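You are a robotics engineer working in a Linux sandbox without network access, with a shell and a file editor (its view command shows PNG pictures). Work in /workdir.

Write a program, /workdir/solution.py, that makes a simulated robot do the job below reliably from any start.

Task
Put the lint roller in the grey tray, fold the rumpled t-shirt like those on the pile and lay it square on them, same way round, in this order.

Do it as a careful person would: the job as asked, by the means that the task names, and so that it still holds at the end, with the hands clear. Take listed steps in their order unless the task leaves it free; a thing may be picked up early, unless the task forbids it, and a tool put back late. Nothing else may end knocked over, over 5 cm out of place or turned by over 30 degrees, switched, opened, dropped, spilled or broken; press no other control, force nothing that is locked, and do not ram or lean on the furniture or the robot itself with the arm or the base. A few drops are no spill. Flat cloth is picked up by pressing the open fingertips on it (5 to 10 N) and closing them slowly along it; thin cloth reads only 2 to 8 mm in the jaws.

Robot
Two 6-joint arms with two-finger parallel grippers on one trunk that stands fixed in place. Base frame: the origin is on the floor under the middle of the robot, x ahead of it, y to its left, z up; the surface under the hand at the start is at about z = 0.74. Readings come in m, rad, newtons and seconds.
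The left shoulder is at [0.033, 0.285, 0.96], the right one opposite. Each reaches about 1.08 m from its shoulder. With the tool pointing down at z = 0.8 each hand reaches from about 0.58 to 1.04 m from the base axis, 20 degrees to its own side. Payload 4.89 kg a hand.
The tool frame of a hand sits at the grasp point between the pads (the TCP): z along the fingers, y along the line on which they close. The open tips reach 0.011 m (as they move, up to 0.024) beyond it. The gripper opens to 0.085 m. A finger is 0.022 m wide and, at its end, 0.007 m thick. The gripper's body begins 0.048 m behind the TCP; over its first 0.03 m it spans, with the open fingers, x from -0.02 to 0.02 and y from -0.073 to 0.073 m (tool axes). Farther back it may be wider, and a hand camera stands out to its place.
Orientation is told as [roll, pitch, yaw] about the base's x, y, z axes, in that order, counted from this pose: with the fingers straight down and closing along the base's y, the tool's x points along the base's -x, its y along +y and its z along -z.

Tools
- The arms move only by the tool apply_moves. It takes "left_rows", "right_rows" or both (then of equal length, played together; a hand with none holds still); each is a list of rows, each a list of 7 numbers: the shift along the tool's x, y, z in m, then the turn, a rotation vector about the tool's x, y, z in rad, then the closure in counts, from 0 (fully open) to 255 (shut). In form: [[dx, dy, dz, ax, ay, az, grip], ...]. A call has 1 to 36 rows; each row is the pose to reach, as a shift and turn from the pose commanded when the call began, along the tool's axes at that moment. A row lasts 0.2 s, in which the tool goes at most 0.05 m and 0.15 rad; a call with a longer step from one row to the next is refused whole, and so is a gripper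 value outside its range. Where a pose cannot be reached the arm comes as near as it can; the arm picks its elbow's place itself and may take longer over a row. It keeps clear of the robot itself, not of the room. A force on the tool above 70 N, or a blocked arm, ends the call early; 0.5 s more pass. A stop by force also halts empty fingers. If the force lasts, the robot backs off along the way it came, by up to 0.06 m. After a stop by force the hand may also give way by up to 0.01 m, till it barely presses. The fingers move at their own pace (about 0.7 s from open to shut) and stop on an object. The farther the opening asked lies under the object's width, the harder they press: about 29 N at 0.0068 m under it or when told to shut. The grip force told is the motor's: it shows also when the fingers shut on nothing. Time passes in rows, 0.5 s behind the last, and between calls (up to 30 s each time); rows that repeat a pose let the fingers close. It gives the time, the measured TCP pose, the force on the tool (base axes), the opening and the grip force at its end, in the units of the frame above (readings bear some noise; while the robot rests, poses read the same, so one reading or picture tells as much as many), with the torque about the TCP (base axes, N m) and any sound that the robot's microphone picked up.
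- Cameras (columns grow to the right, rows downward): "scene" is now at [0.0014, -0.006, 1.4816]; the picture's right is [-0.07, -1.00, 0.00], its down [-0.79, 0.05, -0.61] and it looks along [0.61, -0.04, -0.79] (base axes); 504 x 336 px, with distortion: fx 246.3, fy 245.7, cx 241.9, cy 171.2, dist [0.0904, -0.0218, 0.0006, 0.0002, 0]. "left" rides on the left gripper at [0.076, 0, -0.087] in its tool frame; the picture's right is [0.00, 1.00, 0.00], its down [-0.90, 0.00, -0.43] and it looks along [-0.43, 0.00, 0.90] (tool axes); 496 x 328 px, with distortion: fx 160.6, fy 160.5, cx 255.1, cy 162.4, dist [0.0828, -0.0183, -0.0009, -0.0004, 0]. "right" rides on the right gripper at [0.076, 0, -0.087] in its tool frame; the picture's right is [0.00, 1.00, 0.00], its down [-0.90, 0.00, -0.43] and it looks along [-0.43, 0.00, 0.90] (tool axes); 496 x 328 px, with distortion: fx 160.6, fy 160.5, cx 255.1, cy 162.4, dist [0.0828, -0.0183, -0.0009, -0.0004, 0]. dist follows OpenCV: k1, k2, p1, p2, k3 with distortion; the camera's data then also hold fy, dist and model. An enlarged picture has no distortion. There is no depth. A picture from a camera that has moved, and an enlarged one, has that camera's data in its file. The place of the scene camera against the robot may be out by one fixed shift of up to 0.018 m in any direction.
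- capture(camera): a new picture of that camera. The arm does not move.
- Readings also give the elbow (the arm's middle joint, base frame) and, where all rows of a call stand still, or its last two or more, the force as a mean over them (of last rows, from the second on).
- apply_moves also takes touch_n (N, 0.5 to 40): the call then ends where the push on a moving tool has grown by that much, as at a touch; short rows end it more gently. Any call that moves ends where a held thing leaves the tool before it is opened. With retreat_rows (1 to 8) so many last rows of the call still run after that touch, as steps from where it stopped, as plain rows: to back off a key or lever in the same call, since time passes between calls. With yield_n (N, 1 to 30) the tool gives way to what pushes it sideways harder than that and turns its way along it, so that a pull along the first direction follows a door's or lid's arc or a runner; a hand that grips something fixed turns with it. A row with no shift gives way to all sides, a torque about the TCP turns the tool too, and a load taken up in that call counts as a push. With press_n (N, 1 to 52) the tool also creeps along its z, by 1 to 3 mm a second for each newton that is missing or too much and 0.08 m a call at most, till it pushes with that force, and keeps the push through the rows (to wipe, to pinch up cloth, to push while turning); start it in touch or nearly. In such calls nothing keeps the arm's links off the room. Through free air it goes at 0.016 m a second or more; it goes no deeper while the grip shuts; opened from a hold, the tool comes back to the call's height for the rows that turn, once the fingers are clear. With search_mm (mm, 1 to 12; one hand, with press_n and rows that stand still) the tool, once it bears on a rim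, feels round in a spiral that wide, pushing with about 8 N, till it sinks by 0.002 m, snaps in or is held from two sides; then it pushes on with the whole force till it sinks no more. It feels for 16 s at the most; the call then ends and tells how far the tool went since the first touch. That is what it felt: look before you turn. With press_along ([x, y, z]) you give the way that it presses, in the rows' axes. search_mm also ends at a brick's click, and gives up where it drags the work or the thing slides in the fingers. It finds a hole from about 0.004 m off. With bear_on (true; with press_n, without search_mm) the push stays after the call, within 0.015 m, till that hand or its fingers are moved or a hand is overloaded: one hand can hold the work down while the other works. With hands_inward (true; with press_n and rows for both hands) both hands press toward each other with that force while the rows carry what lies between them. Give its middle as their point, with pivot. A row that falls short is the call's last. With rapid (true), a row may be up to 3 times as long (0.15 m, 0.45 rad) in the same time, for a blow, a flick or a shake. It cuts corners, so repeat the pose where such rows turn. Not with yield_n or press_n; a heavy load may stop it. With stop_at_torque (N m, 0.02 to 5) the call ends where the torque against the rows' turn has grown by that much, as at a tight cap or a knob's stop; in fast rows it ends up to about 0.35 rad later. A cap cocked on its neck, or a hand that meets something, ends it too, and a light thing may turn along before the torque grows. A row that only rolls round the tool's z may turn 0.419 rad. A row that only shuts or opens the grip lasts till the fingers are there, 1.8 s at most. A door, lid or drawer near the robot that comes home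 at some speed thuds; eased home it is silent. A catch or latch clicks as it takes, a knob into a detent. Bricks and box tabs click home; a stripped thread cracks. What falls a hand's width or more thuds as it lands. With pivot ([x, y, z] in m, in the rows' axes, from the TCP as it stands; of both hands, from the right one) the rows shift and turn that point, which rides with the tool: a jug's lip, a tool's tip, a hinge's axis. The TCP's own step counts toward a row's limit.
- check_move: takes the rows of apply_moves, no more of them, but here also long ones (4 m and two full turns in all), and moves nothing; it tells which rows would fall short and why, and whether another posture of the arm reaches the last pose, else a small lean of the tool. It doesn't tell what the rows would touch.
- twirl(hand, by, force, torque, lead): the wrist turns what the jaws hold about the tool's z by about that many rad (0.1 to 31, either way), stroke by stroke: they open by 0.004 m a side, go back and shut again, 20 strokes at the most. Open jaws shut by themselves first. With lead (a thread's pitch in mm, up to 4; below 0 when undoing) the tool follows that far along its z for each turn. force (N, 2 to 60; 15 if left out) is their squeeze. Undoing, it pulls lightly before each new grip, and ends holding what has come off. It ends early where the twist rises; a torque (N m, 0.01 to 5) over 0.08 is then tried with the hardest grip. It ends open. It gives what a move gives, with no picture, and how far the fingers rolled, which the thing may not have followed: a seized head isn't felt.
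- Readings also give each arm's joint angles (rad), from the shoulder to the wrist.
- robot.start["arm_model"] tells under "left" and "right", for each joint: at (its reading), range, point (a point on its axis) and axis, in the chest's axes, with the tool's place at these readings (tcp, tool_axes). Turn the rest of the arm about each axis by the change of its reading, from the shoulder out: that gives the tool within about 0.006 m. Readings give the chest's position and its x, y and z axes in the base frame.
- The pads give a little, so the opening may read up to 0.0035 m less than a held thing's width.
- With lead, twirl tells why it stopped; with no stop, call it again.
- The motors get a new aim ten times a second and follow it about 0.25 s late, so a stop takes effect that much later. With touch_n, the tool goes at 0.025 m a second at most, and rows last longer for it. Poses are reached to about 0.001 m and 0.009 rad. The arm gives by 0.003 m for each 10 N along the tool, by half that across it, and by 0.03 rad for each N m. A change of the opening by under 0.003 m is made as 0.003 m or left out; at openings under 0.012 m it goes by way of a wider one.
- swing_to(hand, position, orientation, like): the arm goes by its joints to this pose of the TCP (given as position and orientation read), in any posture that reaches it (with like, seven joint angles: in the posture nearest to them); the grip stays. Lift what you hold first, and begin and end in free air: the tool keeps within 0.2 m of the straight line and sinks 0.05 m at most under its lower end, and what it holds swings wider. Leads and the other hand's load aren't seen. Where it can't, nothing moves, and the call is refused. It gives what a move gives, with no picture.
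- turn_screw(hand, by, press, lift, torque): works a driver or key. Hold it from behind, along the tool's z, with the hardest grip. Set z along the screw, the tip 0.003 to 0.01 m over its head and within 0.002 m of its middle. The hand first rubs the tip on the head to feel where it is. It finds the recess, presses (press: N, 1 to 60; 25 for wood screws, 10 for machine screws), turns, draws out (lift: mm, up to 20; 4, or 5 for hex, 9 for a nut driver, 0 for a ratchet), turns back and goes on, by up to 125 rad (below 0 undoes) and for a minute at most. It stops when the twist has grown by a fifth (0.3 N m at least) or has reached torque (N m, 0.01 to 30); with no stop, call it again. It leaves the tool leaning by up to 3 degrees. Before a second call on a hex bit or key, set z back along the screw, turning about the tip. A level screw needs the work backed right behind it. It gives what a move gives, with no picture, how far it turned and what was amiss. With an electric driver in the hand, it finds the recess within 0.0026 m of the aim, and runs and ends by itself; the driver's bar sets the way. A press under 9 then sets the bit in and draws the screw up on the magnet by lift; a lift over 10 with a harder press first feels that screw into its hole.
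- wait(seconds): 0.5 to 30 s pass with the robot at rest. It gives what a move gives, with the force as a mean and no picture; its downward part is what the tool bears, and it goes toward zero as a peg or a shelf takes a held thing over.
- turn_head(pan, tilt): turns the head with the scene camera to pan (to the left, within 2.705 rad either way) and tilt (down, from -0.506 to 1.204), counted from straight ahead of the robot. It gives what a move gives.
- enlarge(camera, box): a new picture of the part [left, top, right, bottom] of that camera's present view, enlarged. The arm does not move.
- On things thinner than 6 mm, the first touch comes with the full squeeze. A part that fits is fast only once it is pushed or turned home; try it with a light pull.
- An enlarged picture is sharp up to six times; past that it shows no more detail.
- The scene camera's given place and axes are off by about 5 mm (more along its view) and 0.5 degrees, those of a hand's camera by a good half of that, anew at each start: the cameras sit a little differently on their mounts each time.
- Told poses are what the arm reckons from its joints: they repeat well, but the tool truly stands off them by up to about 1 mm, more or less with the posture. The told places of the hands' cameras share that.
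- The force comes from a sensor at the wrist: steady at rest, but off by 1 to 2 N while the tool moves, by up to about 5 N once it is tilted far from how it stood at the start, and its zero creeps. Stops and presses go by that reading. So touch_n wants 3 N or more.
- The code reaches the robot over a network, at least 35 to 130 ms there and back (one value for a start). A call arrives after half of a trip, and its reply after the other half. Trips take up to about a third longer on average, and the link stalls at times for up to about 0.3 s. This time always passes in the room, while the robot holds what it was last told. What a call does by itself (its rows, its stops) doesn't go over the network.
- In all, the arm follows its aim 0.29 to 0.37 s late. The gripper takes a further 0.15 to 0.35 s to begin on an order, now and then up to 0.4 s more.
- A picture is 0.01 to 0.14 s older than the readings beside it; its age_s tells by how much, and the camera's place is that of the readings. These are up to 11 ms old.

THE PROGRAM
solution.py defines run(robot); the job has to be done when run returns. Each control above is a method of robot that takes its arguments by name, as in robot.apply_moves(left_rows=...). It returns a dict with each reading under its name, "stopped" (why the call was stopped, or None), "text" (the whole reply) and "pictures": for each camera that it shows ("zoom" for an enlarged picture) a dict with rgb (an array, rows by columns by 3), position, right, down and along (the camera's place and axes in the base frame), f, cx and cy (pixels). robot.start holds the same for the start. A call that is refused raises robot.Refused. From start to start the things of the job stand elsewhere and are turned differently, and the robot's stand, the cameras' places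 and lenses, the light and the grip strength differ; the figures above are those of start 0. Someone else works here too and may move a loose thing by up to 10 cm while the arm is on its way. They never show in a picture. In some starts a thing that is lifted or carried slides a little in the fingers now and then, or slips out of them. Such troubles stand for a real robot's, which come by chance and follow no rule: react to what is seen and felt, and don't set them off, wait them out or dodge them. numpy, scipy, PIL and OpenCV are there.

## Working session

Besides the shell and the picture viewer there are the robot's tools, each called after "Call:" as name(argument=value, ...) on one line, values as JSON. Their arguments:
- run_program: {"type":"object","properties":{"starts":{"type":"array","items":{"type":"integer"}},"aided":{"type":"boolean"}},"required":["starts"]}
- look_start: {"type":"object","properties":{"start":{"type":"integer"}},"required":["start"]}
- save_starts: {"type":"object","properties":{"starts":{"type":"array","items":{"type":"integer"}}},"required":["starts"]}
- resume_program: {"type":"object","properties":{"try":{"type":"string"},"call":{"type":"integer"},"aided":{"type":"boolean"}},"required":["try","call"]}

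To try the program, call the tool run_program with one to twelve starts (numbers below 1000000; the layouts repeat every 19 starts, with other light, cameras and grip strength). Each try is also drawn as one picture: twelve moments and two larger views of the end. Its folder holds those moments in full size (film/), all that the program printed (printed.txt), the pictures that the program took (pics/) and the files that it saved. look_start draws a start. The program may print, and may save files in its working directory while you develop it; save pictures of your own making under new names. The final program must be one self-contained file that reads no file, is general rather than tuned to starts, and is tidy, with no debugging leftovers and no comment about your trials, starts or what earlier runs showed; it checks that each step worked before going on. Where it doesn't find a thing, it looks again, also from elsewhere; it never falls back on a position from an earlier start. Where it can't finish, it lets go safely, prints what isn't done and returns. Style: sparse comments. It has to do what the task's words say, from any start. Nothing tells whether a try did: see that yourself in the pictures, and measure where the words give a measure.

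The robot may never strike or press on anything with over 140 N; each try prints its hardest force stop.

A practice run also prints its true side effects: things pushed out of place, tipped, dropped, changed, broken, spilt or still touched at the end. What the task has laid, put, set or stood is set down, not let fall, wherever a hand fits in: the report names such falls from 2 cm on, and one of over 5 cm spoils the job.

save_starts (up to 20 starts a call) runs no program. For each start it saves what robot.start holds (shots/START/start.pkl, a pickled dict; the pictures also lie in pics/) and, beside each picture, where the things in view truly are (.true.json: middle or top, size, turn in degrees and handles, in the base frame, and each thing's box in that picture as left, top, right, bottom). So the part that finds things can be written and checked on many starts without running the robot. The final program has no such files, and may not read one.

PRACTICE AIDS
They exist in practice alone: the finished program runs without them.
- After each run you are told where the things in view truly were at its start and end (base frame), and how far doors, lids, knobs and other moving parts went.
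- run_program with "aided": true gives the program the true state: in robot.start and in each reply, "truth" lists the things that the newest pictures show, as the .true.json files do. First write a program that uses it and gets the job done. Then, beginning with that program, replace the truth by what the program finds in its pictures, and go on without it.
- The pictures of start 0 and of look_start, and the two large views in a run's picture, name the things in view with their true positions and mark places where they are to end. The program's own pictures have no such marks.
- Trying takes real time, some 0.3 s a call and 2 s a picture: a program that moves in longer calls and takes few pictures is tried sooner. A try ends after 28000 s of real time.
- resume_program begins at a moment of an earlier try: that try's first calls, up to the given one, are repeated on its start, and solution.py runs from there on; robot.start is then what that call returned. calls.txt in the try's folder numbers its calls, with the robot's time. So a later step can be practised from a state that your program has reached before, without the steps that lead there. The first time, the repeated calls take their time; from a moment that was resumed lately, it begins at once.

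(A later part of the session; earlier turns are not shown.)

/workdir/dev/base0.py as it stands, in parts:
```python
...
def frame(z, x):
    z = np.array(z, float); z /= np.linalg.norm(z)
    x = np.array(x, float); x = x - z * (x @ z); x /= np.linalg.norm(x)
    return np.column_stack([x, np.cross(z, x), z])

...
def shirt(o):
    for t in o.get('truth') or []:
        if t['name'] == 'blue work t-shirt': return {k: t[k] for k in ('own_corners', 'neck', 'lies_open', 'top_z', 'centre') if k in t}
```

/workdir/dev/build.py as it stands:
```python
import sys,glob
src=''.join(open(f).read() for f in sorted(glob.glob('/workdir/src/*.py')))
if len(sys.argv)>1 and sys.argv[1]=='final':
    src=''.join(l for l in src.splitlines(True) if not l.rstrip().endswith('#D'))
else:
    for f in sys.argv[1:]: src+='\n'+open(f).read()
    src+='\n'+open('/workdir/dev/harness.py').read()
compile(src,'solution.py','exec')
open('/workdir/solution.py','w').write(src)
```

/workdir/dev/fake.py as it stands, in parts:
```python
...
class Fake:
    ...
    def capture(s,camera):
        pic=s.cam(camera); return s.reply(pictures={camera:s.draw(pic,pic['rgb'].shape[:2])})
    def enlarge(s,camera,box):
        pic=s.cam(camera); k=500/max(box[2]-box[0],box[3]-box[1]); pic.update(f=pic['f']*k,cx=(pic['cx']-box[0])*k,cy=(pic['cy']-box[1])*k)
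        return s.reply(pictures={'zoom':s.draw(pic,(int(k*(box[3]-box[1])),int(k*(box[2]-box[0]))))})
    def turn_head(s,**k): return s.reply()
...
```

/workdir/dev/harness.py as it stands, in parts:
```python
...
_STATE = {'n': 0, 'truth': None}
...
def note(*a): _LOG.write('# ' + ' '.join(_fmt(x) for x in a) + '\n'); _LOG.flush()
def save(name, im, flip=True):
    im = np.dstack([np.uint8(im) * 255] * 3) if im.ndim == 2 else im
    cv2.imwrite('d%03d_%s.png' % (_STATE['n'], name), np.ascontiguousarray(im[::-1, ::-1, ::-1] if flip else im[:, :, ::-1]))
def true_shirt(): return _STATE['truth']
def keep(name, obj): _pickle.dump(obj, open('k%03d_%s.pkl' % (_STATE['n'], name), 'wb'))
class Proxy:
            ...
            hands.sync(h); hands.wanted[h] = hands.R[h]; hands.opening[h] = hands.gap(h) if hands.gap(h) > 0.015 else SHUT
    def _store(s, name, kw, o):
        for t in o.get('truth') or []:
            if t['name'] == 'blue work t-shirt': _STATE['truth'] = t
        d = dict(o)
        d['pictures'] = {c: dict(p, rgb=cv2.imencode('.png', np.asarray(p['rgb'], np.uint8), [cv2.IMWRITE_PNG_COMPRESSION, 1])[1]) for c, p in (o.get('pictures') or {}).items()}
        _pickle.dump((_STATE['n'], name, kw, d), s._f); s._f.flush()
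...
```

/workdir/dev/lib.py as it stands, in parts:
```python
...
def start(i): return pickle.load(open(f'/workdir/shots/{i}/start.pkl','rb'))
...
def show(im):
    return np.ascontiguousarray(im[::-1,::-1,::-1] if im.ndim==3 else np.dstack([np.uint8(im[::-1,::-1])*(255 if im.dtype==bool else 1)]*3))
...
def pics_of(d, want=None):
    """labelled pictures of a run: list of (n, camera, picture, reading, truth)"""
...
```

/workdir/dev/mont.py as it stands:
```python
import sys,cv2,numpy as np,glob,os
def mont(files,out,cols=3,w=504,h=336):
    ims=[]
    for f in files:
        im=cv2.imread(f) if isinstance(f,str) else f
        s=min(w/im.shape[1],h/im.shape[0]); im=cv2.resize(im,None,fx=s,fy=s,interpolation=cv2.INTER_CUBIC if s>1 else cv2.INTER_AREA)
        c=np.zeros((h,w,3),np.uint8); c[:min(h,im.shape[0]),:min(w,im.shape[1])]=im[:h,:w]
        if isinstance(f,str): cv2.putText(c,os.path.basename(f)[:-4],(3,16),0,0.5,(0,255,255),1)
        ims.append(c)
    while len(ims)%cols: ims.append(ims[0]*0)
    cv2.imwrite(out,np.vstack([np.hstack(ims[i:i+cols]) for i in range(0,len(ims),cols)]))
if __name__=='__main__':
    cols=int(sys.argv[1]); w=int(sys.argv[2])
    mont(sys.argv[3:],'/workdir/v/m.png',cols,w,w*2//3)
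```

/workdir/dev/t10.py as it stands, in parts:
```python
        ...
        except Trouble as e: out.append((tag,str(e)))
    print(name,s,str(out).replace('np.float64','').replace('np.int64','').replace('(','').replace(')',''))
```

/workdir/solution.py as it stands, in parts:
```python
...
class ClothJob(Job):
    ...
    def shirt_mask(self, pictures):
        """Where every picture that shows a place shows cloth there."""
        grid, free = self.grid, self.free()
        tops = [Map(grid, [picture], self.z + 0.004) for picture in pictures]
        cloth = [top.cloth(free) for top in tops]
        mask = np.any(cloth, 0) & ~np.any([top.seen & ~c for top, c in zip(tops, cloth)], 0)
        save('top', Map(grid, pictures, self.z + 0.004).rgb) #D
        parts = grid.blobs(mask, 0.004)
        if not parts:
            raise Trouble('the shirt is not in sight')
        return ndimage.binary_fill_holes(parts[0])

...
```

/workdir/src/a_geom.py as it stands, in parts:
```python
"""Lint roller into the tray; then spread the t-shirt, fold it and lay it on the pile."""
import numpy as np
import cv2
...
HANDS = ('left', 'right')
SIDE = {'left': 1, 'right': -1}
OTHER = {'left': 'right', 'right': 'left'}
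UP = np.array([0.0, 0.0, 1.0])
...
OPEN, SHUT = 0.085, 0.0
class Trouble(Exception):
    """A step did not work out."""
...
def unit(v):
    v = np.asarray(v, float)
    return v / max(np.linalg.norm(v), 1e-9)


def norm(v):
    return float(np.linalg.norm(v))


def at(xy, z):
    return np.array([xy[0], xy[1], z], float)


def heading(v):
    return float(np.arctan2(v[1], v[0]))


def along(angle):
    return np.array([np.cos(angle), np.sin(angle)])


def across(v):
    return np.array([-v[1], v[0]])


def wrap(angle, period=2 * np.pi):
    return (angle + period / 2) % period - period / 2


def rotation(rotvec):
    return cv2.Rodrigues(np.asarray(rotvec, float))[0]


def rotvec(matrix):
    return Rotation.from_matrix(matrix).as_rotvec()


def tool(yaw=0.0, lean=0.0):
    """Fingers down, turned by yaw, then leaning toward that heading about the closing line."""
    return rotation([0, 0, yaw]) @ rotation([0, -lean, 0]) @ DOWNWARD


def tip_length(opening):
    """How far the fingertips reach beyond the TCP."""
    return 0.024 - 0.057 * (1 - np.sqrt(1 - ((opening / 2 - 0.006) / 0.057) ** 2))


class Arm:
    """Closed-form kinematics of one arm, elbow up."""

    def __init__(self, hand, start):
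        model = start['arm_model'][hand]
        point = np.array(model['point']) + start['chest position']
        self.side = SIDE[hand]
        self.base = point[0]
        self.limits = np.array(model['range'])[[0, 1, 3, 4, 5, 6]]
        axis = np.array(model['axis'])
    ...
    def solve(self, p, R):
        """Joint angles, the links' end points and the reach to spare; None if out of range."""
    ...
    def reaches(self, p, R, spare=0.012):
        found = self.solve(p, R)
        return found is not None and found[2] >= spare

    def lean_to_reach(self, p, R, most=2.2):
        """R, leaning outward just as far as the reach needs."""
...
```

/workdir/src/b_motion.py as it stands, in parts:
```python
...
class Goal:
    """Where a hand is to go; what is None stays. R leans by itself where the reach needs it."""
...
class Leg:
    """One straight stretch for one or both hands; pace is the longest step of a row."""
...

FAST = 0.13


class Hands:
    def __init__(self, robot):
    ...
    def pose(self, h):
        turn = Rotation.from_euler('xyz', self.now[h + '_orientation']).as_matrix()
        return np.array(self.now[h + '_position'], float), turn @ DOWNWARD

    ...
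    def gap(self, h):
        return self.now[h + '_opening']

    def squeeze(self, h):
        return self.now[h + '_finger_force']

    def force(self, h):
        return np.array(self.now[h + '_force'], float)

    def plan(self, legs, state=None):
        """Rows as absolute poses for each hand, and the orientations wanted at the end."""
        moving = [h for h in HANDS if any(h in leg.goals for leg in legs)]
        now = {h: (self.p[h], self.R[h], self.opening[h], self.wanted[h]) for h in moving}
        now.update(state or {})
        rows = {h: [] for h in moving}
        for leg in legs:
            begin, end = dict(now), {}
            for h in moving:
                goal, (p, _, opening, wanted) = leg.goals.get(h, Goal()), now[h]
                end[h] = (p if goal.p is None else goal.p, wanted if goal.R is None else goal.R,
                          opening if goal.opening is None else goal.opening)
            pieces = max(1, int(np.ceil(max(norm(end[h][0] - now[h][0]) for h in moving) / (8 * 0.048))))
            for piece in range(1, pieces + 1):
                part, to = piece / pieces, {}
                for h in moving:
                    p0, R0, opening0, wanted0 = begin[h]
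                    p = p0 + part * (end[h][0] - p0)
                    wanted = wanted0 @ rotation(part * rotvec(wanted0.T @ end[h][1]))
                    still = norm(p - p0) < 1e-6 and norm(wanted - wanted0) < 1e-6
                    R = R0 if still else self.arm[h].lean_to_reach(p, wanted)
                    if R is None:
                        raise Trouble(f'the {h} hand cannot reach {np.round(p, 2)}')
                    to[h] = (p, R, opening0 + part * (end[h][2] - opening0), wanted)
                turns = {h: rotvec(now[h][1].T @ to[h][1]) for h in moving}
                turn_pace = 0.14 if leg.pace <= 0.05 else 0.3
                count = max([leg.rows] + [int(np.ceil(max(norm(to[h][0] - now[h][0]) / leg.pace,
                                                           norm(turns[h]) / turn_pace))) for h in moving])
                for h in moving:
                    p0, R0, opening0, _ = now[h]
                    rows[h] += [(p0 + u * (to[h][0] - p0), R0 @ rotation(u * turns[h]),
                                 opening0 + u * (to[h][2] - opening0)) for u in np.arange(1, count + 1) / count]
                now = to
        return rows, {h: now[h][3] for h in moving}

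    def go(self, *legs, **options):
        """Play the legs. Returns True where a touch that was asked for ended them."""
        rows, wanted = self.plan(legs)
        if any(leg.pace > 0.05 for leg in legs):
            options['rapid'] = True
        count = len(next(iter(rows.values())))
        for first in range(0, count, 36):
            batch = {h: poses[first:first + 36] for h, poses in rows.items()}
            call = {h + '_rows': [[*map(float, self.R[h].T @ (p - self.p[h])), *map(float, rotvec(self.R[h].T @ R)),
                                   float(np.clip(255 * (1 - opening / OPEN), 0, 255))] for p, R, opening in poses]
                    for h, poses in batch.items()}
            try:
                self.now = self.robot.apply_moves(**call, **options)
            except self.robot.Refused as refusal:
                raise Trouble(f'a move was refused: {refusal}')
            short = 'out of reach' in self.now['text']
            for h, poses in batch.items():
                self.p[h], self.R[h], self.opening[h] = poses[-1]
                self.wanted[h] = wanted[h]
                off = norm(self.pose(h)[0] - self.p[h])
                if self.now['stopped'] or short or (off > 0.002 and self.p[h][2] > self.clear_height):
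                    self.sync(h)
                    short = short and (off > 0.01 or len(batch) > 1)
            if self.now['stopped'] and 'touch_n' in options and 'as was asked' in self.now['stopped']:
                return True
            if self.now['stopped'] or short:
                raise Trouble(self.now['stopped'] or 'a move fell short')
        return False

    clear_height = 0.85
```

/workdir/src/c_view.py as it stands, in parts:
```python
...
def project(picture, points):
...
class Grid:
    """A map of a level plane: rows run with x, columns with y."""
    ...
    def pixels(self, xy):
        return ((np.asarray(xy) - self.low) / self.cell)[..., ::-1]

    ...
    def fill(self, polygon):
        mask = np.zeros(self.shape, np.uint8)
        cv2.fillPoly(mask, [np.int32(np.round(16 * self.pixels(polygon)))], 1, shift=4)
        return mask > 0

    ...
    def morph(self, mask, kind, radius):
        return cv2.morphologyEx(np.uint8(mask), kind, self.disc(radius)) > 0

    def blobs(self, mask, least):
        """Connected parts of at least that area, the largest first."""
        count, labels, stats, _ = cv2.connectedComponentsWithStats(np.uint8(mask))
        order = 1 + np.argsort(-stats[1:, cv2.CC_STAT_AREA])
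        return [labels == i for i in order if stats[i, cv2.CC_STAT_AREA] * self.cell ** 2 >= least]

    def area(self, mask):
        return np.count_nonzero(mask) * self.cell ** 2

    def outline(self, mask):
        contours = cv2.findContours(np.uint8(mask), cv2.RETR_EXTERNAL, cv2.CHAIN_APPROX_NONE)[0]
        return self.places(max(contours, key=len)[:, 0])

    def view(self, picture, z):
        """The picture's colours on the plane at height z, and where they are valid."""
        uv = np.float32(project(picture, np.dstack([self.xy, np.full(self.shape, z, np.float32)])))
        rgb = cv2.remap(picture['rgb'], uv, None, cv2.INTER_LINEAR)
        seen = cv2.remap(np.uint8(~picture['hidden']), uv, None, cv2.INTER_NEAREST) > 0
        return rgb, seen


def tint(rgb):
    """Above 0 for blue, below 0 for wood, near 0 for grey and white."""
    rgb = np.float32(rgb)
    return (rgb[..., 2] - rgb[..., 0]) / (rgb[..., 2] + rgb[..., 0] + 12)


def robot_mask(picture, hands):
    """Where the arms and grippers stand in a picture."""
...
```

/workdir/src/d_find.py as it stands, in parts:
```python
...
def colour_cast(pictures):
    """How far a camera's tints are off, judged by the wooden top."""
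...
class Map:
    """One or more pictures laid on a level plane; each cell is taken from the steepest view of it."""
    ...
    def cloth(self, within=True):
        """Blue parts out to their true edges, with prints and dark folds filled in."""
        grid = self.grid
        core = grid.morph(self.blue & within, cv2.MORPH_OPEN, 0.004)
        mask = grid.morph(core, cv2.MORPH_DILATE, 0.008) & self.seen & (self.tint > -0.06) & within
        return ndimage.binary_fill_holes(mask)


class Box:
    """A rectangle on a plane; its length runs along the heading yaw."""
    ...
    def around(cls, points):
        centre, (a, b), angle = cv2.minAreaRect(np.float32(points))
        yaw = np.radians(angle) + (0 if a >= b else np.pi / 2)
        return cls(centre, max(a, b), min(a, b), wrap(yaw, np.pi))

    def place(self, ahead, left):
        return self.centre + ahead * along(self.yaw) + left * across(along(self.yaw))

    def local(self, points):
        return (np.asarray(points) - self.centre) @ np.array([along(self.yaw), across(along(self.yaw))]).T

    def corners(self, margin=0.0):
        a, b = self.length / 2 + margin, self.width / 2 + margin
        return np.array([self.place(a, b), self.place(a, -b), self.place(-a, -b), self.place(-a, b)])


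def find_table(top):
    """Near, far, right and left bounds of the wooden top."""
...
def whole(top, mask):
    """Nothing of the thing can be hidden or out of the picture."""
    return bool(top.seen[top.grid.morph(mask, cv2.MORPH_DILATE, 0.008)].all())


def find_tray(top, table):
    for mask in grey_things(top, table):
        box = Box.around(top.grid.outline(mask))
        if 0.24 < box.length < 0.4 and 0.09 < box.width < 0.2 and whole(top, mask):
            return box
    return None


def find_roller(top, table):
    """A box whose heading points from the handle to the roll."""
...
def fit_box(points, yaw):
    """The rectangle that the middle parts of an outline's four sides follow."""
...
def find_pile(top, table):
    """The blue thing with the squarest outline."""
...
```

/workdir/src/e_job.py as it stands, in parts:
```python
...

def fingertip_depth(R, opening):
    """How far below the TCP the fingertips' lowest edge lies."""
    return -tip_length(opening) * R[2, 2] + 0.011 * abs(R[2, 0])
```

View /workdir/v/m.png

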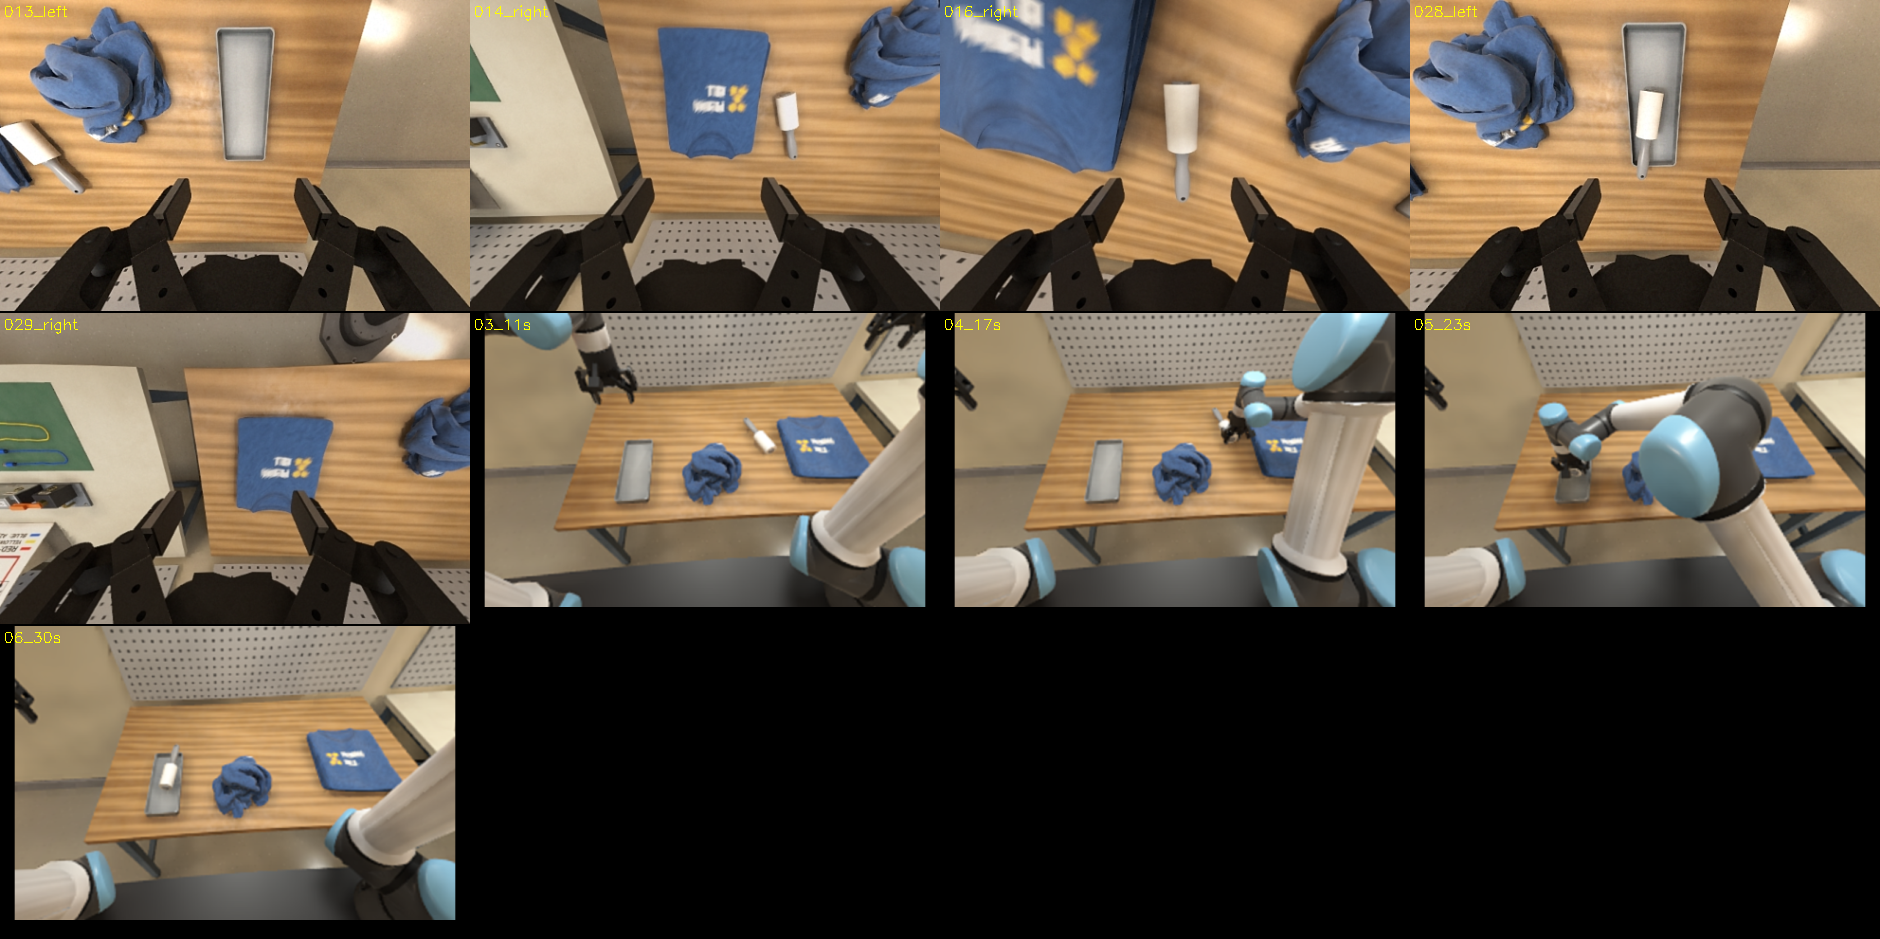

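```bash
cd /workdir && cp -r src src_old_011 && python3 - <<'E'
import re
p='src/a_geom.py'; s=open(p).read()
s=s.replace('''class Arm:
    """Closed''','''def fingertip_depth(R, opening):
    """How far below the TCP the fingertips' lowest edge lies."""
    return -tip_length(opening) * R[2, 2] + 0.011 * abs(R[2, 0]) + (opening / 2 + 0.007) * abs(R[2, 1])


class Arm:
    """Closed''')
open(p,'w').write(s)

p='src/b_motion.py'; s=open(p).read()
s=s.replace('''    def plan(self, legs, state=None):''','''    def holds(self, h):
        return self.squeeze(h) > 1.5 and self.gap(h) > 0.0012

    def clearance(self, poses):
        """The least room between the two arms at these poses."""
        balls = []
        for h in HANDS:
            found = self.arm[h].solve(*poses[h])
            if found is None:
                return -1.0
            balls.append(np.linspace(found[1][:-1], found[1][1:], 10, axis=1).reshape(-1, 3))
        radii = np.repeat(LINK_RADII, 10)
        return float((np.linalg.norm(balls[0][:, None] - balls[1], axis=2) - radii[:, None] - radii).min())

    def posture(self, wanted, fixed):
        """Poses that lean from those wanted just as far as the reach and the other arm need."""
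        poses = dict(fixed)
        for h, (p, R) in wanted.items():
            poses[h] = (p, self.arm[h].lean_to_reach(p, R))
            if poses[h][1] is None:
                raise Trouble(f'the {h} hand cannot reach {np.round(p, 2)}')
        if not wanted or self.clearance(poses) >= 0:
            return poses
        for lean in np.arange(0.08, 0.7, 0.08):
            tries = [{**poses, h: (poses[h][0], rotation(lean * at(along(way), 0)) @ poses[h][1])}
                     for h in wanted for way in np.arange(8) * np.pi / 4]
            best = max(tries, key=self.clearance)
            if self.clearance(best) >= 0:
                return best
        return poses

    def plan(self, legs):''')
a=s.index('        moving = [h for h in HANDS'); b=s.index('    def go(self')
s=s[:a]+'''        moving = [h for h in HANDS if any(h in leg.goals for leg in legs)]
        poses = {h: (self.p[h], self.R[h]) for h in HANDS}
        wanted, opening = dict(self.wanted), dict(self.opening)
        rows = {h: [] for h in moving}
        for leg in legs:
            goals = {h: leg.goals.get(h, Goal()) for h in moving}
            shift = {h: np.zeros(3) if goal.p is None else goal.p - poses[h][0] for h, goal in goals.items()}
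            turn = {h: np.zeros(3) if goal.R is None else rotvec(wanted[h].T @ goal.R) for h, goal in goals.items()}
            widen = {h: 0 if goal.opening is None else goal.opening - opening[h] for h, goal in goals.items()}
            active = [h for h in moving if norm(shift[h]) + norm(turn[h]) > 1e-6]
            pieces = max(1, int(np.ceil(max(norm(shift[h]) for h in moving) / (8 * 0.048))))
            for _ in range(pieces):
                for h in active:
                    wanted[h] = wanted[h] @ rotation(turn[h] / pieces)
                to = self.posture({h: (poses[h][0] + shift[h] / pieces, wanted[h]) for h in active}, poses)
                turns = {h: rotvec(poses[h][1].T @ to[h][1]) for h in moving}
                turn_pace = 0.14 if leg.pace <= 0.05 else 0.3
                count = max([leg.rows] + [int(np.ceil(max(norm(shift[h]) / pieces / leg.pace,
                                                           norm(turns[h]) / turn_pace))) for h in moving])
                for h in moving:
                    p, R = poses[h]
                    rows[h] += [(p + u * shift[h] / pieces, R @ rotation(u * turns[h]),
                                 opening[h] + u * widen[h] / pieces) for u in np.arange(1, count + 1) / count]
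                    opening[h] += widen[h] / pieces
                poses = to
        return rows, wanted

'''+s[b:]
s=s.replace("self.p[h][2] > self.clear_height","self.p[h][2] > FREE_AIR").replace("\n    clear_height = 0.85\n","")
s=s.replace("FAST = 0.13\n","FAST = 0.13\nFREE_AIR = 0.85\nLINK_RADII = (0.1, 0.07, 0.065, 0.056, 0.056, 0.056)\n")
open(p,'w').write(s)
E
cat >> src/d_find.py <<'E'


def find_roll(top, within):
    """The roller's white roll alone, for where it lies on something else."""
    grid = top.grid
    neutral = top.seen & (abs(top.tint) < 0.14) & within
    if grid.area(neutral) < 0.003:
        return None
    light = top.rgb.min(2)
    peak = np.percentile(light[neutral], 100 * (1 - 0.001 / grid.area(neutral)))
    for part in (0.72, 0.78, 0.84, 0.9):
        for mask in grid.blobs(grid.morph(neutral & (light > part * peak), cv2.MORPH_OPEN, 0.011), 0.0025):
            box = Box.around(grid.outline(mask))
            if 0.085 < box.length < 0.135 and 0.03 < box.width < 0.068:
                return box
    return None


# The shirt seen from the middle between its collar's tips: places as (ahead, left).
SHIRT_LENGTH, SHIRT_WIDTH = 0.66, 0.49
TOP_EDGE = np.array([(-0.02, 0.0), (-0.015, 0.04), (0.0, 0.075), (-0.07, 0.21), (-0.16, 0.36)])


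def top_edge(left):
    return np.interp(np.abs(left), TOP_EDGE[:, 1], TOP_EDGE[:, 0])


class Shirt:
    """What a map shows of the loose shirt."""

    def __init__(self, top, mask):
        self.grid, self.mask = top.grid, mask
        self.outline = self.grid.outline(mask)
        self.points = self.grid.xy[mask].astype(float)
        self.centre = self.points.mean(0)
        self.depth = self.grid.cell * np.where(mask, ndimage.distance_transform_edt(mask) - 0.5,
                                               0.5 - ndimage.distance_transform_edt(~mask))
        letters = (self.depth > 0.012) & top.seen & (top.tint < 0.1)
        letters &= top.rgb[..., 0] > 1.6 * np.median(top.rgb[..., 0][mask])
        self.printed = self.grid.area(letters) > 0.002
        self.print_at = self.grid.xy[letters].mean(0) if self.printed else None

    def inside(self, points):
        """How far within the outline these places lie."""
        cells = (np.asarray(points) - self.grid.low) / self.grid.cell
        return ndimage.map_coordinates(self.depth, cells.T, order=1, mode='nearest')

    def collar(self, reach):
        """The frame whose top edge, out to that reach on either side, follows the outline; None if none does."""
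        left = np.linspace(-reach, reach, 45)[:, None]
        ahead = top_edge(left)

        def misses(pose):
            return self.inside(pose[:2] + ahead * along(pose[2]) + left * across(along(pose[2])))
        line, step = self.outline, int(0.09 / self.grid.cell)
        seeds = []
        for i in range(0, len(line), 2):
            out = across(unit(line[(i + step) % len(line)] - line[i - step % len(line)]))
            out *= np.sign(np.diff(self.inside([line[i] + 0.03 * out, line[i] - 0.03 * out]))[0]) or 1
            seeds.append(np.array([*(line[i] + 0.02 * out), heading(out)]))
        seeds.sort(key=lambda pose: np.mean(misses(pose) ** 2))
        fits = [optimize.least_squares(misses, seed, loss='soft_l1', f_scale=0.003, x_scale=(1, 1, 8),
                                       diff_step=None, max_nfev=25) for seed in seeds[:6]]
        best = min(fits, key=lambda fit: fit.cost)
        self.miss = np.sqrt(np.mean(best.fun ** 2)) #D
        if np.sqrt(np.mean(best.fun ** 2)) > 0.0045:
            return None
        return Box(best.x[:2], 0, 0, wrap(best.x[2]))

    def cover(self, frame):
        """The part of the spread-out body that the cloth fills."""
        places = [frame.place(ahead, left) for ahead in np.linspace(-0.09, 0.02 - SHIRT_LENGTH, 20)
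                  for left in np.linspace(-0.47, 0.47, 16) * SHIRT_WIDTH]
        return float(np.mean(self.inside(places) > 0))

    def edge(self, start, way):
        """Where a line from a place within leaves the cloth."""
        steps = np.arange(0, 0.7, 0.001)
        out = np.flatnonzero(self.inside(start + steps[:, None] * way) < 0)
        return start + steps[out[0] if len(out) else -1] * way

    def sharpest_tip(self):
        """The end of the cloth that stands out most, those toward the robot first."""
        body = self.grid.morph(self.mask, cv2.MORPH_OPEN, 0.03)
        cells = tuple(np.int32(np.round((self.outline - self.grid.low) / self.grid.cell)).T)
        beyond = self.grid.cell * ndimage.distance_transform_edt(~body)[cells] if body.any() else 0
        offset = self.outline - self.centre
        return self.outline[np.argmax(beyond + 0.15 * np.linalg.norm(offset, axis=1) - 0.15 * offset[:, 0])]

    def inward(self, tip):
        return unit(self.points[np.linalg.norm(self.points - tip, axis=1) < 0.05].mean(0) - tip)
E
cat > dev/t12.py <<'E'
exec(open('/workdir/dev/lib.py').read())
def shirt_of(pics,grid,free):
    tops=[Map(grid,[p],0.744) for p in pics]; cloth=[t.cloth(free) for t in tops]
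    mask=np.any(cloth,0)&~np.any([t.seen&~c for t,c in zip(tops,cloth)],0)
    parts=grid.blobs(mask,0.004); top=Map(grid,pics,0.744)
    return top,Shirt(top,ndimage.binary_fill_holes(parts[0]))
ims=[]
for d in sorted(glob.glob('runs/011_start*'))+['runs/009_start0']:
    P=[p for p in pics_of(d) if p[0]>26 and p[1] in HANDS and p[2]['f']<200]
    for a,b in zip(P,P[1:]):
        if not(a[1]=='left' and b[1]=='right' and b[0]==a[0]+1): continue
        pics=[a[2],b[2]]; c=(pics[0]['position']+pics[1]['position'])[:2]/2
        g=Grid(c-(0.42,0.47),c+(0.42,0.47),0.003)
        try: top,S=shirt_of(pics,g,g.fill(Box(c,.84,.84,0).corners()))
        except IndexError: continue
        t0=time.time(); im=show(top.rgb); im=cv2.resize(im,None,fx=2,fy=2); px=lambda q: tuple(np.int32(2*(np.array(g.shape[::-1])-1-g.pixels(q))))
        info=[]
        for reach in (0.2,0.11):
            F=S.collar(reach); info.append(round(S.miss*1000,1))
            if F:
                info+= [round(np.degrees(F.yaw)),round(S.cover(F),2)]
                for u in np.linspace(-reach,reach,21): cv2.circle(im,px(F.place(top_edge(u),u)),1,(0,0,255) if reach>.15 else (0,255,0),-1)
                if reach>.15: cv2.polylines(im,[np.array([px(F.place(v,u)) for v,u in ((-.28,.245),(-.66,.245),(-.66,-.245),(-.28,-.245))])],False,(0,0,255))
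        cv2.circle(im,px(S.sharpest_tip()),5,(0,255,255),2)
        print(d,a[0],info,S.printed,round(time.time()-t0,2)); ims.append(im)
mont(ims,'v/m.png',6,314,282)
E
python3 dev/t12.py | sed 's/np.float64//g'
```

```text
runs/011_start0 29 [(29.7), (6.4)] False 0.07
runs/011_start1 32 [(11.0), (3.2), 101, 0.16] True 0.06
runs/011_start1 38 [(29.3), (5.8)] False 0.07
runs/011_start12 29 [(29.7), (6.3)] False 0.06
runs/011_start15 29 [(29.3), (6.8)] False 0.06
runs/011_start15 71 [(2.1), -139, 0.62, (1.5), -138, 0.62] False 0.07
runs/011_start15 90 [(2.6), -98, 0.89, (1.6), -98, 0.89] True 0.08
runs/011_start17 29 [(29.1), (7.0)] False 0.07
runs/011_start2 29 [(29.1), (6.7)] False 0.07
runs/011_start5 29 [(30.6), (7.4)] False 0.07
runs/011_start6 29 [(29.8), (7.3)] False 0.07
runs/011_start6 73 [(3.7), -141, 0.62, (3.6), -140, 0.62] False 0.08
runs/011_start6 91 [(4.3), -94, 0.79, (1.6), -94, 0.79] True 0.08
runs/011_start8 29 [(28.5), (6.3)] False 0.06
runs/011_start8 75 [(3.0), -139, 0.62, (3.6), -138, 0.63] False 0.08
runs/011_start8 94 [(4.9), (1.2), -96, 0.88] True 0.07
runs/011_start9 32 [(35.5), (8.4)] False 0.06
runs/011_start9 75 [(2.2), -135, 0.63, (1.5), -134, 0.63] False 0.07
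runs/009_start0 46 [(7.1), (4.3), 136, 0.2] False 0.07
runs/009_start0 65 [(3.9), -99, 0.93, (2.0), -99, 0.92] False 0.08
runs/009_start0 81 [(12.9), (3.9), -82, 0.49] False 0.07
```

View /workdir/v/m.png

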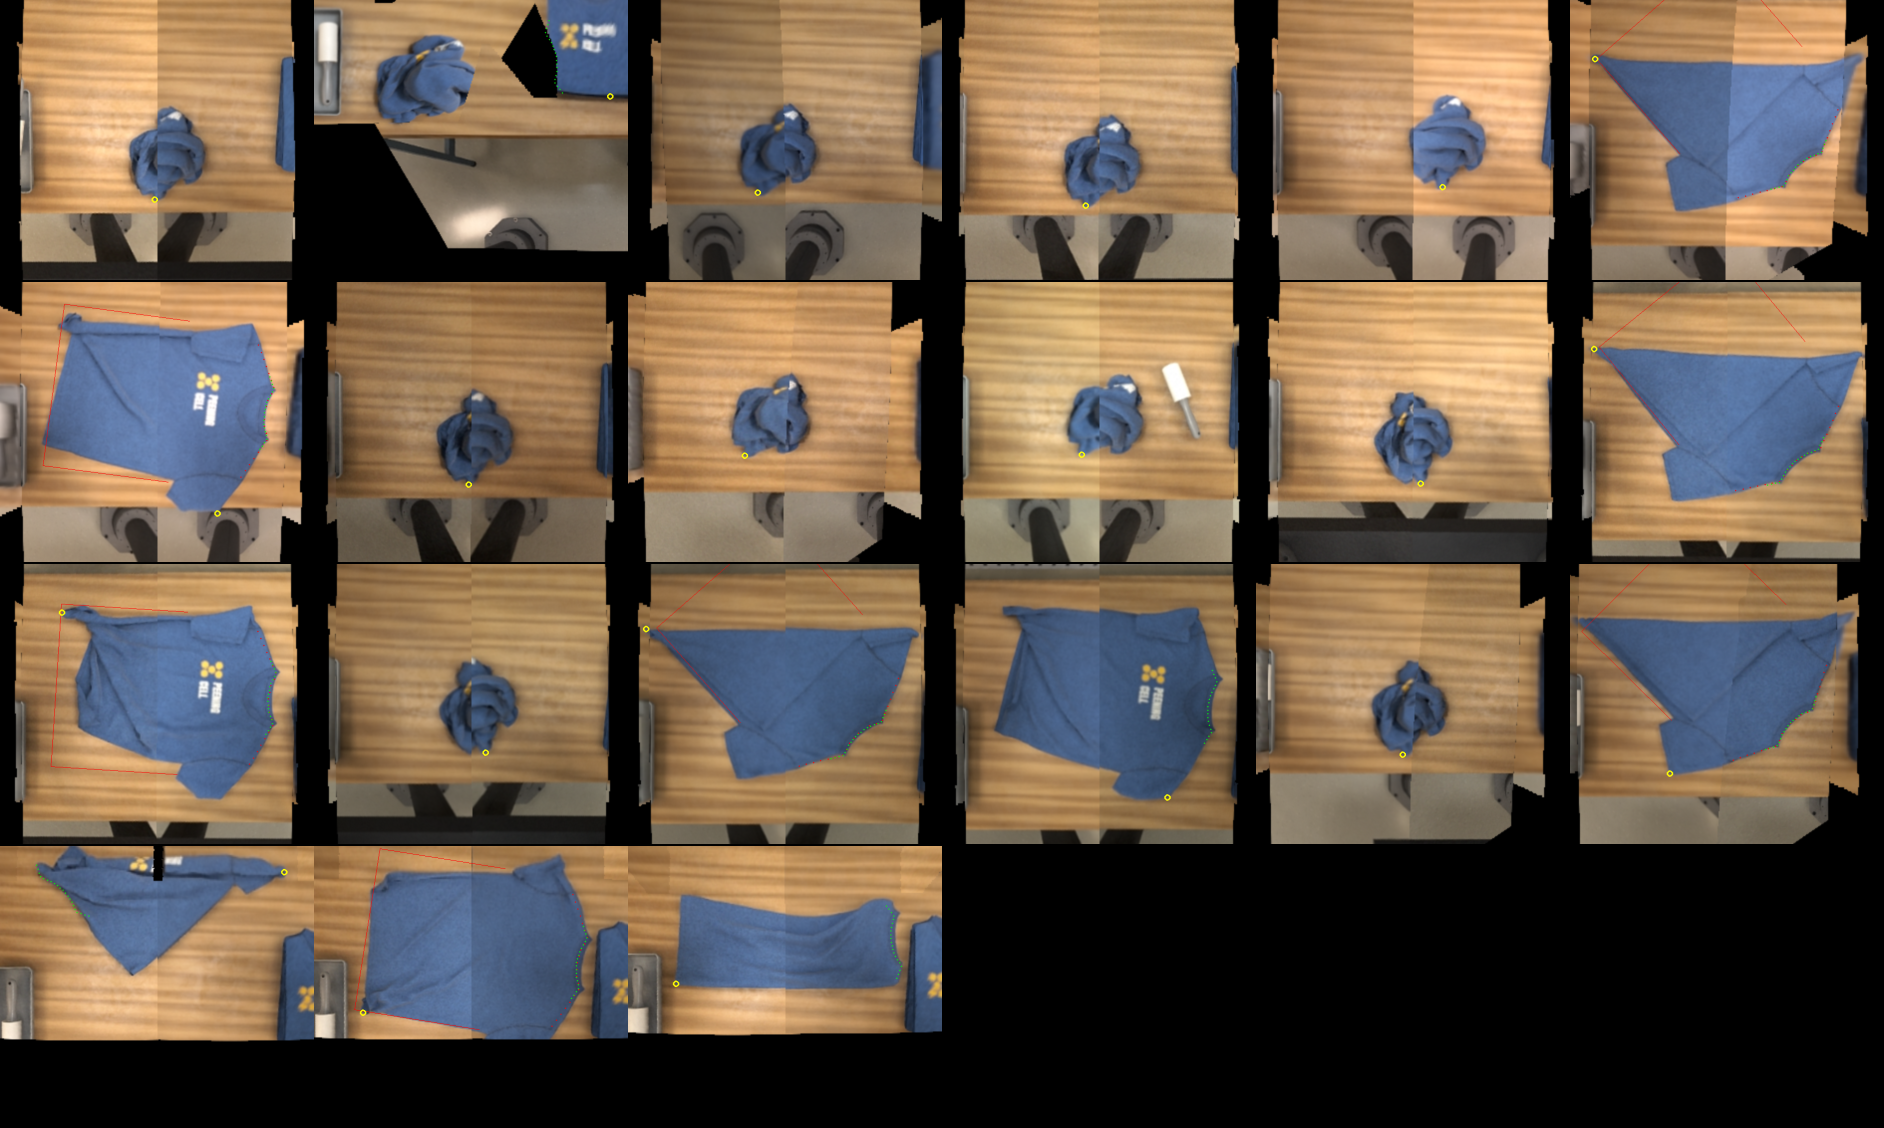

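```bash
cd /workdir && cat > src/e_job.py <<'E'


# ---------------------------------------------------------------- the table and its rigid things

ROLL, BALANCE, ROLL_MIDDLE = 0.0255, 0.035, 0.055
TRAY_FLOOR, TRAY_RIM = 0.004, 0.028


class Bench:
    """Looking at the table; moving the roller, the tray and the pile."""

    def __init__(self, robot):
        self.robot = robot
        self.hands = Hands(robot)
        self.go = self.hands.go
        self.z = 0.74
        self.cast = {}
        self.roller_yaw = 0.0
        self.first = [self.label(camera, robot.start['pictures'][camera]) for camera in HANDS + ('scene',)]

    def label(self, camera, picture):
        picture = dict(picture, rgb=np.ascontiguousarray(picture['rgb'], np.uint8),
                       position=np.array(picture['position'], float), doubt=float(camera == 'scene'))
        picture['hidden'] = robot_mask(picture, self.hands)
        if camera not in self.cast:
            self.cast[camera] = colour_cast([picture])
        picture['cast'] = self.cast[camera]
        return picture

    def picture(self, camera):
        return self.label(camera, self.robot.capture(camera=camera)['pictures'][camera])

    def enlarged(self, camera, picture, points):
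        """A sharper picture of the part of the view that holds these points."""
        height, width = picture['rgb'].shape[:2]
        uv = project(picture, points)
        low = np.clip(uv.min(0) - 3, 0, (width - 30, height - 20))
        high = np.clip(uv.max(0) + 3, low + (30, 20), (width, height))
        reply = self.robot.enlarge(camera=camera, box=[int(v) for v in (*low, *high)])
        return self.label(camera, reply['pictures']['zoom'])

    def over(self, h, xy, height):
        """A goal from which the hand's camera has that place in the clear part of its view."""
        arm = self.hands.arm[h]
        x, y = max(xy[0], 0.36), xy[1]
        for _ in range(40):
            for lean in np.arange(0, 0.36, 0.05):
                p = np.array([x - 0.9 * height * np.tan(lean), y, self.z + height])
                if arm.reaches(p, tool(0, lean), 0.025):
                    return Goal(p, tool(0, lean), OPEN)
            x, y = (x, y) + 0.02 * unit(arm.base[:2] - (x, y))
        raise Trouble(f'the {h} hand cannot look at {np.round(xy, 2)}')

    def rest(self, h):
        """A place out of the other hand's way."""
        y = max(self.table[3] - 0.1, 0.45) if h == 'left' else min(self.table[2] + 0.15, -0.45)
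        return self.over(h, (0.45, y), 0.4)

    def on_table(self, grid, margin=0.012):
        near, far, right, left = self.table
        return grid.fill([(near + margin, right + margin), (far - margin, right + margin),
                          (far - margin, left - margin), (near + margin, left - margin)])

    def survey(self):
        room = Grid((0.1, -1.3), (1.5, 1.3), 0.006)
        self.table = find_table(Map(room, self.first, self.z))
        for pan in (0.0, 0.6, -0.6):
            if self.table is None:
                self.robot.turn_head(pan=pan, tilt=0.85)
                self.table = find_table(Map(room, [self.picture('scene')], self.z))
        if self.table is None:
            raise Trouble('the table is not in sight')
        near, far, right, left = self.table
        for shift in (0.0, 0.1, -0.08):
            self.go(Leg(left=self.over('left', (near + 0.24 + shift, left - 0.3), 0.44),
                        right=self.over('right', (near + 0.3 + shift, right + 0.33), 0.46), pace=FAST))
            self.cast = {'scene': self.cast['scene']}
            pictures = [self.picture(h) for h in HANDS]
            seen = find_table(Map(room, pictures, self.z))
            if seen is None:
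                continue
            self.table = (seen[0], far, seen[2], seen[3])
            self.grid = Grid((seen[0] - 0.15, seen[2] - 0.03), (far, seen[3] + 0.03), 0.003)
            top = Map(self.grid, pictures, self.z + 0.03)
            table = self.on_table(self.grid)
            self.tray, pile = find_tray(top, table), find_pile(top, table)
            save('survey', top.rgb) #D
            if self.tray is not None and pile is not None:
                self.pile = Box.around(self.grid.outline(pile))
                return
        raise Trouble('the tray or the pile is not in sight')

    def feel_pile(self):
        """The pile's height, by a light touch."""
        hands, spot, opening = self.hands, self.pile.place(-0.1, 0), 0.04
        self.go(Leg(right=Goal(at(spot, self.z + 0.16), tool(), opening), pace=FAST),
                Leg(right=Goal(at(spot, self.z + 0.1))))
        if not self.go(Leg(right=Goal(at(spot, self.z + 0.03)), pace=0.0025), touch_n=4):
            raise Trouble('the pile was not felt')
        p, R = hands.pose('right')
        self.pile_z = p[2] - fingertip_depth(R, opening)
        self.go(Leg(right=Goal(at(spot, self.z + 0.2)), pace=FAST))

    def measure_pile(self, z):
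        """The outline of the pile's top, which is at about that height."""
        for ahead, height in ((0.01, 0.42), (-0.04, 0.5), (0.07, 0.5)):
            self.go(Leg(right=self.over('right', self.pile.place(ahead, 0), height), pace=FAST))
            picture = self.picture('right')
            sharp = self.enlarged('right', picture, [at(c, z) for c in self.pile.corners(0.09)])
            grid = Grid(self.pile.centre - 0.33, self.pile.centre + 0.33, 0.002)
            top = Map(grid, [sharp], z - 0.004)
            save('pile', top.rgb) #D
            mask = find_pile(top, grid.fill(self.pile.corners(0.09)) & self.on_table(grid, -0.02))
            if mask is not None and whole(top, mask):
                seen = Shirt(top, mask)
                box = seen.folded(seen.collar(0.11))
                if box is not None:
                    self.pile = box
                    note('pile', box.centre, box.length, box.width, np.degrees(box.yaw), z, seen.print_at is not None and box.local(seen.print_at), true_pile()) #D
                    return seen
        raise Trouble('the pile is not in sight')

    def pushing_pose(self, ends, yaw, way, lean):
        """Orientation, opening and height with which both fingers push side by side between these places."""
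        arm = self.hands.arm['right']
        for tilt in np.arange(0, 0.61, 0.05):
            R = rotation(-tilt * at(across(along(yaw)), 0)) @ tool(yaw + way * np.pi / 2, lean)
            opening = min(OPEN, 0.025 / max(np.sin(tilt), 0.01))
            z = self.z + 0.004 + fingertip_depth(R, opening)
            if all(arm.reaches(at(xy, z + dz), R) for xy in ends for dz in (0, 0.1)):
                return R, opening, z
        raise Trouble('the side of the pile is out of reach')

    def push_pile(self, goal, z):
        """Push the pile sideways toward that box with the flats of the fingers, then look at it."""
        pile, ahead = self.pile, along(goal.yaw)
        sideways = (goal.centre - pile.centre) @ across(ahead)
        way, distance = np.sign(sideways), abs(sideways)
        normal = way * across(ahead)
        drift = np.clip((goal.centre - pile.centre) @ ahead / distance, -0.24, 0.24)
        contact = pile.place(0.008 - drift * pile.width / 2, -way * pile.width / 2)
        lean = 0.4 if z > self.pile_z else 0.0
        path = normal + drift * ahead
        R, opening, level = self.pushing_pose([contact - 0.045 * normal, contact + distance * path], goal.yaw, way, lean)
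        if opening < OPEN:
            distance = min(distance, 0.13)
        begin, end = contact - 0.045 * normal, contact + distance * path - 0.014 * normal
        self.go(Leg(right=Goal(at(begin, level + 0.14), R, opening), pace=FAST), Leg(right=Goal(at(begin, level + 0.04))))
        if self.go(Leg(right=Goal(at(begin, level))), touch_n=6):
            end = begin
        else:
            self.go(Leg(right=Goal(at(contact - 0.014 * normal, level)), pace=0.012), Leg(right=Goal(at(end, level)), pace=0.018))
            self.pile = Box(pile.centre + distance * path, pile.length, pile.width, goal.yaw)
        self.go(Leg(right=Goal(at(end - 0.03 * normal, level + 0.01))), Leg(right=Goal(at(end - 0.04 * normal, level + 0.15))))
        return self.measure_pile(z)

    def pile_home(self, z):
        for _ in range(4):
            off = self.home.local(self.pile.centre)
            if abs(off[1]) < 0.02 and abs(off[0]) < 0.04:
                return
            self.go(Leg(left=self.rest('left'), pace=FAST))
            goal = self.home
            if abs(off[0]) > 0.03 + 0.24 * abs(off[1]):
                goal = Box(self.home.place(off[0] / 2, abs(off[0]) / 0.45), 0, 0, self.home.yaw)
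            self.push_pile(goal, z)
        if norm(self.pile.centre - self.home.centre) > 0.045:
            raise Trouble('the pile is not back in its place')

    def search(self, finder, z, near):
        """Look for a thing from where the hands are, then from other places."""
        x, y = near
        for offset in (None, (0.0, 0.42), (0.1, 0.5), (-0.1, 0.36), (0.22, 0.45)):
            if offset is not None:
                middle = np.clip(y, self.table[2] + 0.4, self.table[3] - 0.3)
                self.go(Leg({h: self.over(h, (x + offset[0], middle + 0.22 * SIDE[h]), offset[1]) for h in HANDS}, FAST))
            pictures = [self.picture(h) for h in HANDS]
            pictures.sort(key=lambda picture: norm(picture['position'][:2] - near))
            for views in ([pictures[0]], [pictures[1]], pictures):
                found = finder(Map(self.grid, views, z), self.on_table(self.grid, 0.004))
                if found is not None:
                    return found
        return None

    def see_tray(self):
        """Look at the tray from above. Returns the roller if that lies in it or on it."""
        self.go(Leg(left=self.over('left', self.tray.place(0.01, 0), 0.32), pace=FAST))
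        top = Map(self.grid, [self.picture('left')], self.z + TRAY_RIM)
        save('tray', top.rgb) #D
        tray = find_tray(top, self.on_table(self.grid, 0.004)) or self.search(find_tray, self.z + TRAY_RIM, self.tray.centre)
        roll = find_roll(top, self.grid.fill((tray or self.tray).corners(0.08)))
        if tray is None and roll is None:
            raise Trouble('the tray is not in sight')
        if tray is not None and (roll is None or tray.length < self.tray.length + 0.015):
            self.tray = tray
        note('tray', tray and (tray.centre, tray.length, tray.width, np.degrees(tray.yaw)), roll and (roll.centre, roll.length, roll.width, np.degrees(roll.yaw))) #D
        return roll and self.with_handle(roll, top)

    def with_handle(self, roll, top):
        """The whole roller of a roll: its handle lies on the side with no wood or cloth, else as it last lay."""
        def grey(yaw):
            handle = Box(roll.centre - 0.11 * along(yaw), 0.08, 0.016, yaw)
            cells = top.grid.fill(handle.corners()) & top.seen
            return np.mean(abs(top.tint[cells]) < 0.14) if cells.any() else 0.5
        yaw = self.roller_yaw + wrap(roll.yaw - self.roller_yaw, np.pi)
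        if grey(yaw + np.pi) > grey(yaw) + 0.3:
            yaw += np.pi
        return Box(roll.centre - ROLL_MIDDLE * along(yaw), 0.216, roll.width, yaw)

    def in_tray(self, roller):
        ends = self.tray.local([roller.place(way * roller.length / 2, 0) for way in (1, -1)])
        return bool(np.all(abs(ends) < (self.tray.length / 2 - 0.004, self.tray.width / 2 - 0.015)))

    def roller_anywhere(self, top, table):
        roller = find_roller(top, table)
        roll = None if roller else find_roll(top, table)
        return roller or (roll and self.with_handle(roll, top))

    def roller_plan(self, roller):
        """The hand, grip and laying pose with the least lean."""
        grip = at(roller.place(BALANCE, 0), self.z + ROLL + 0.002)
        options = []
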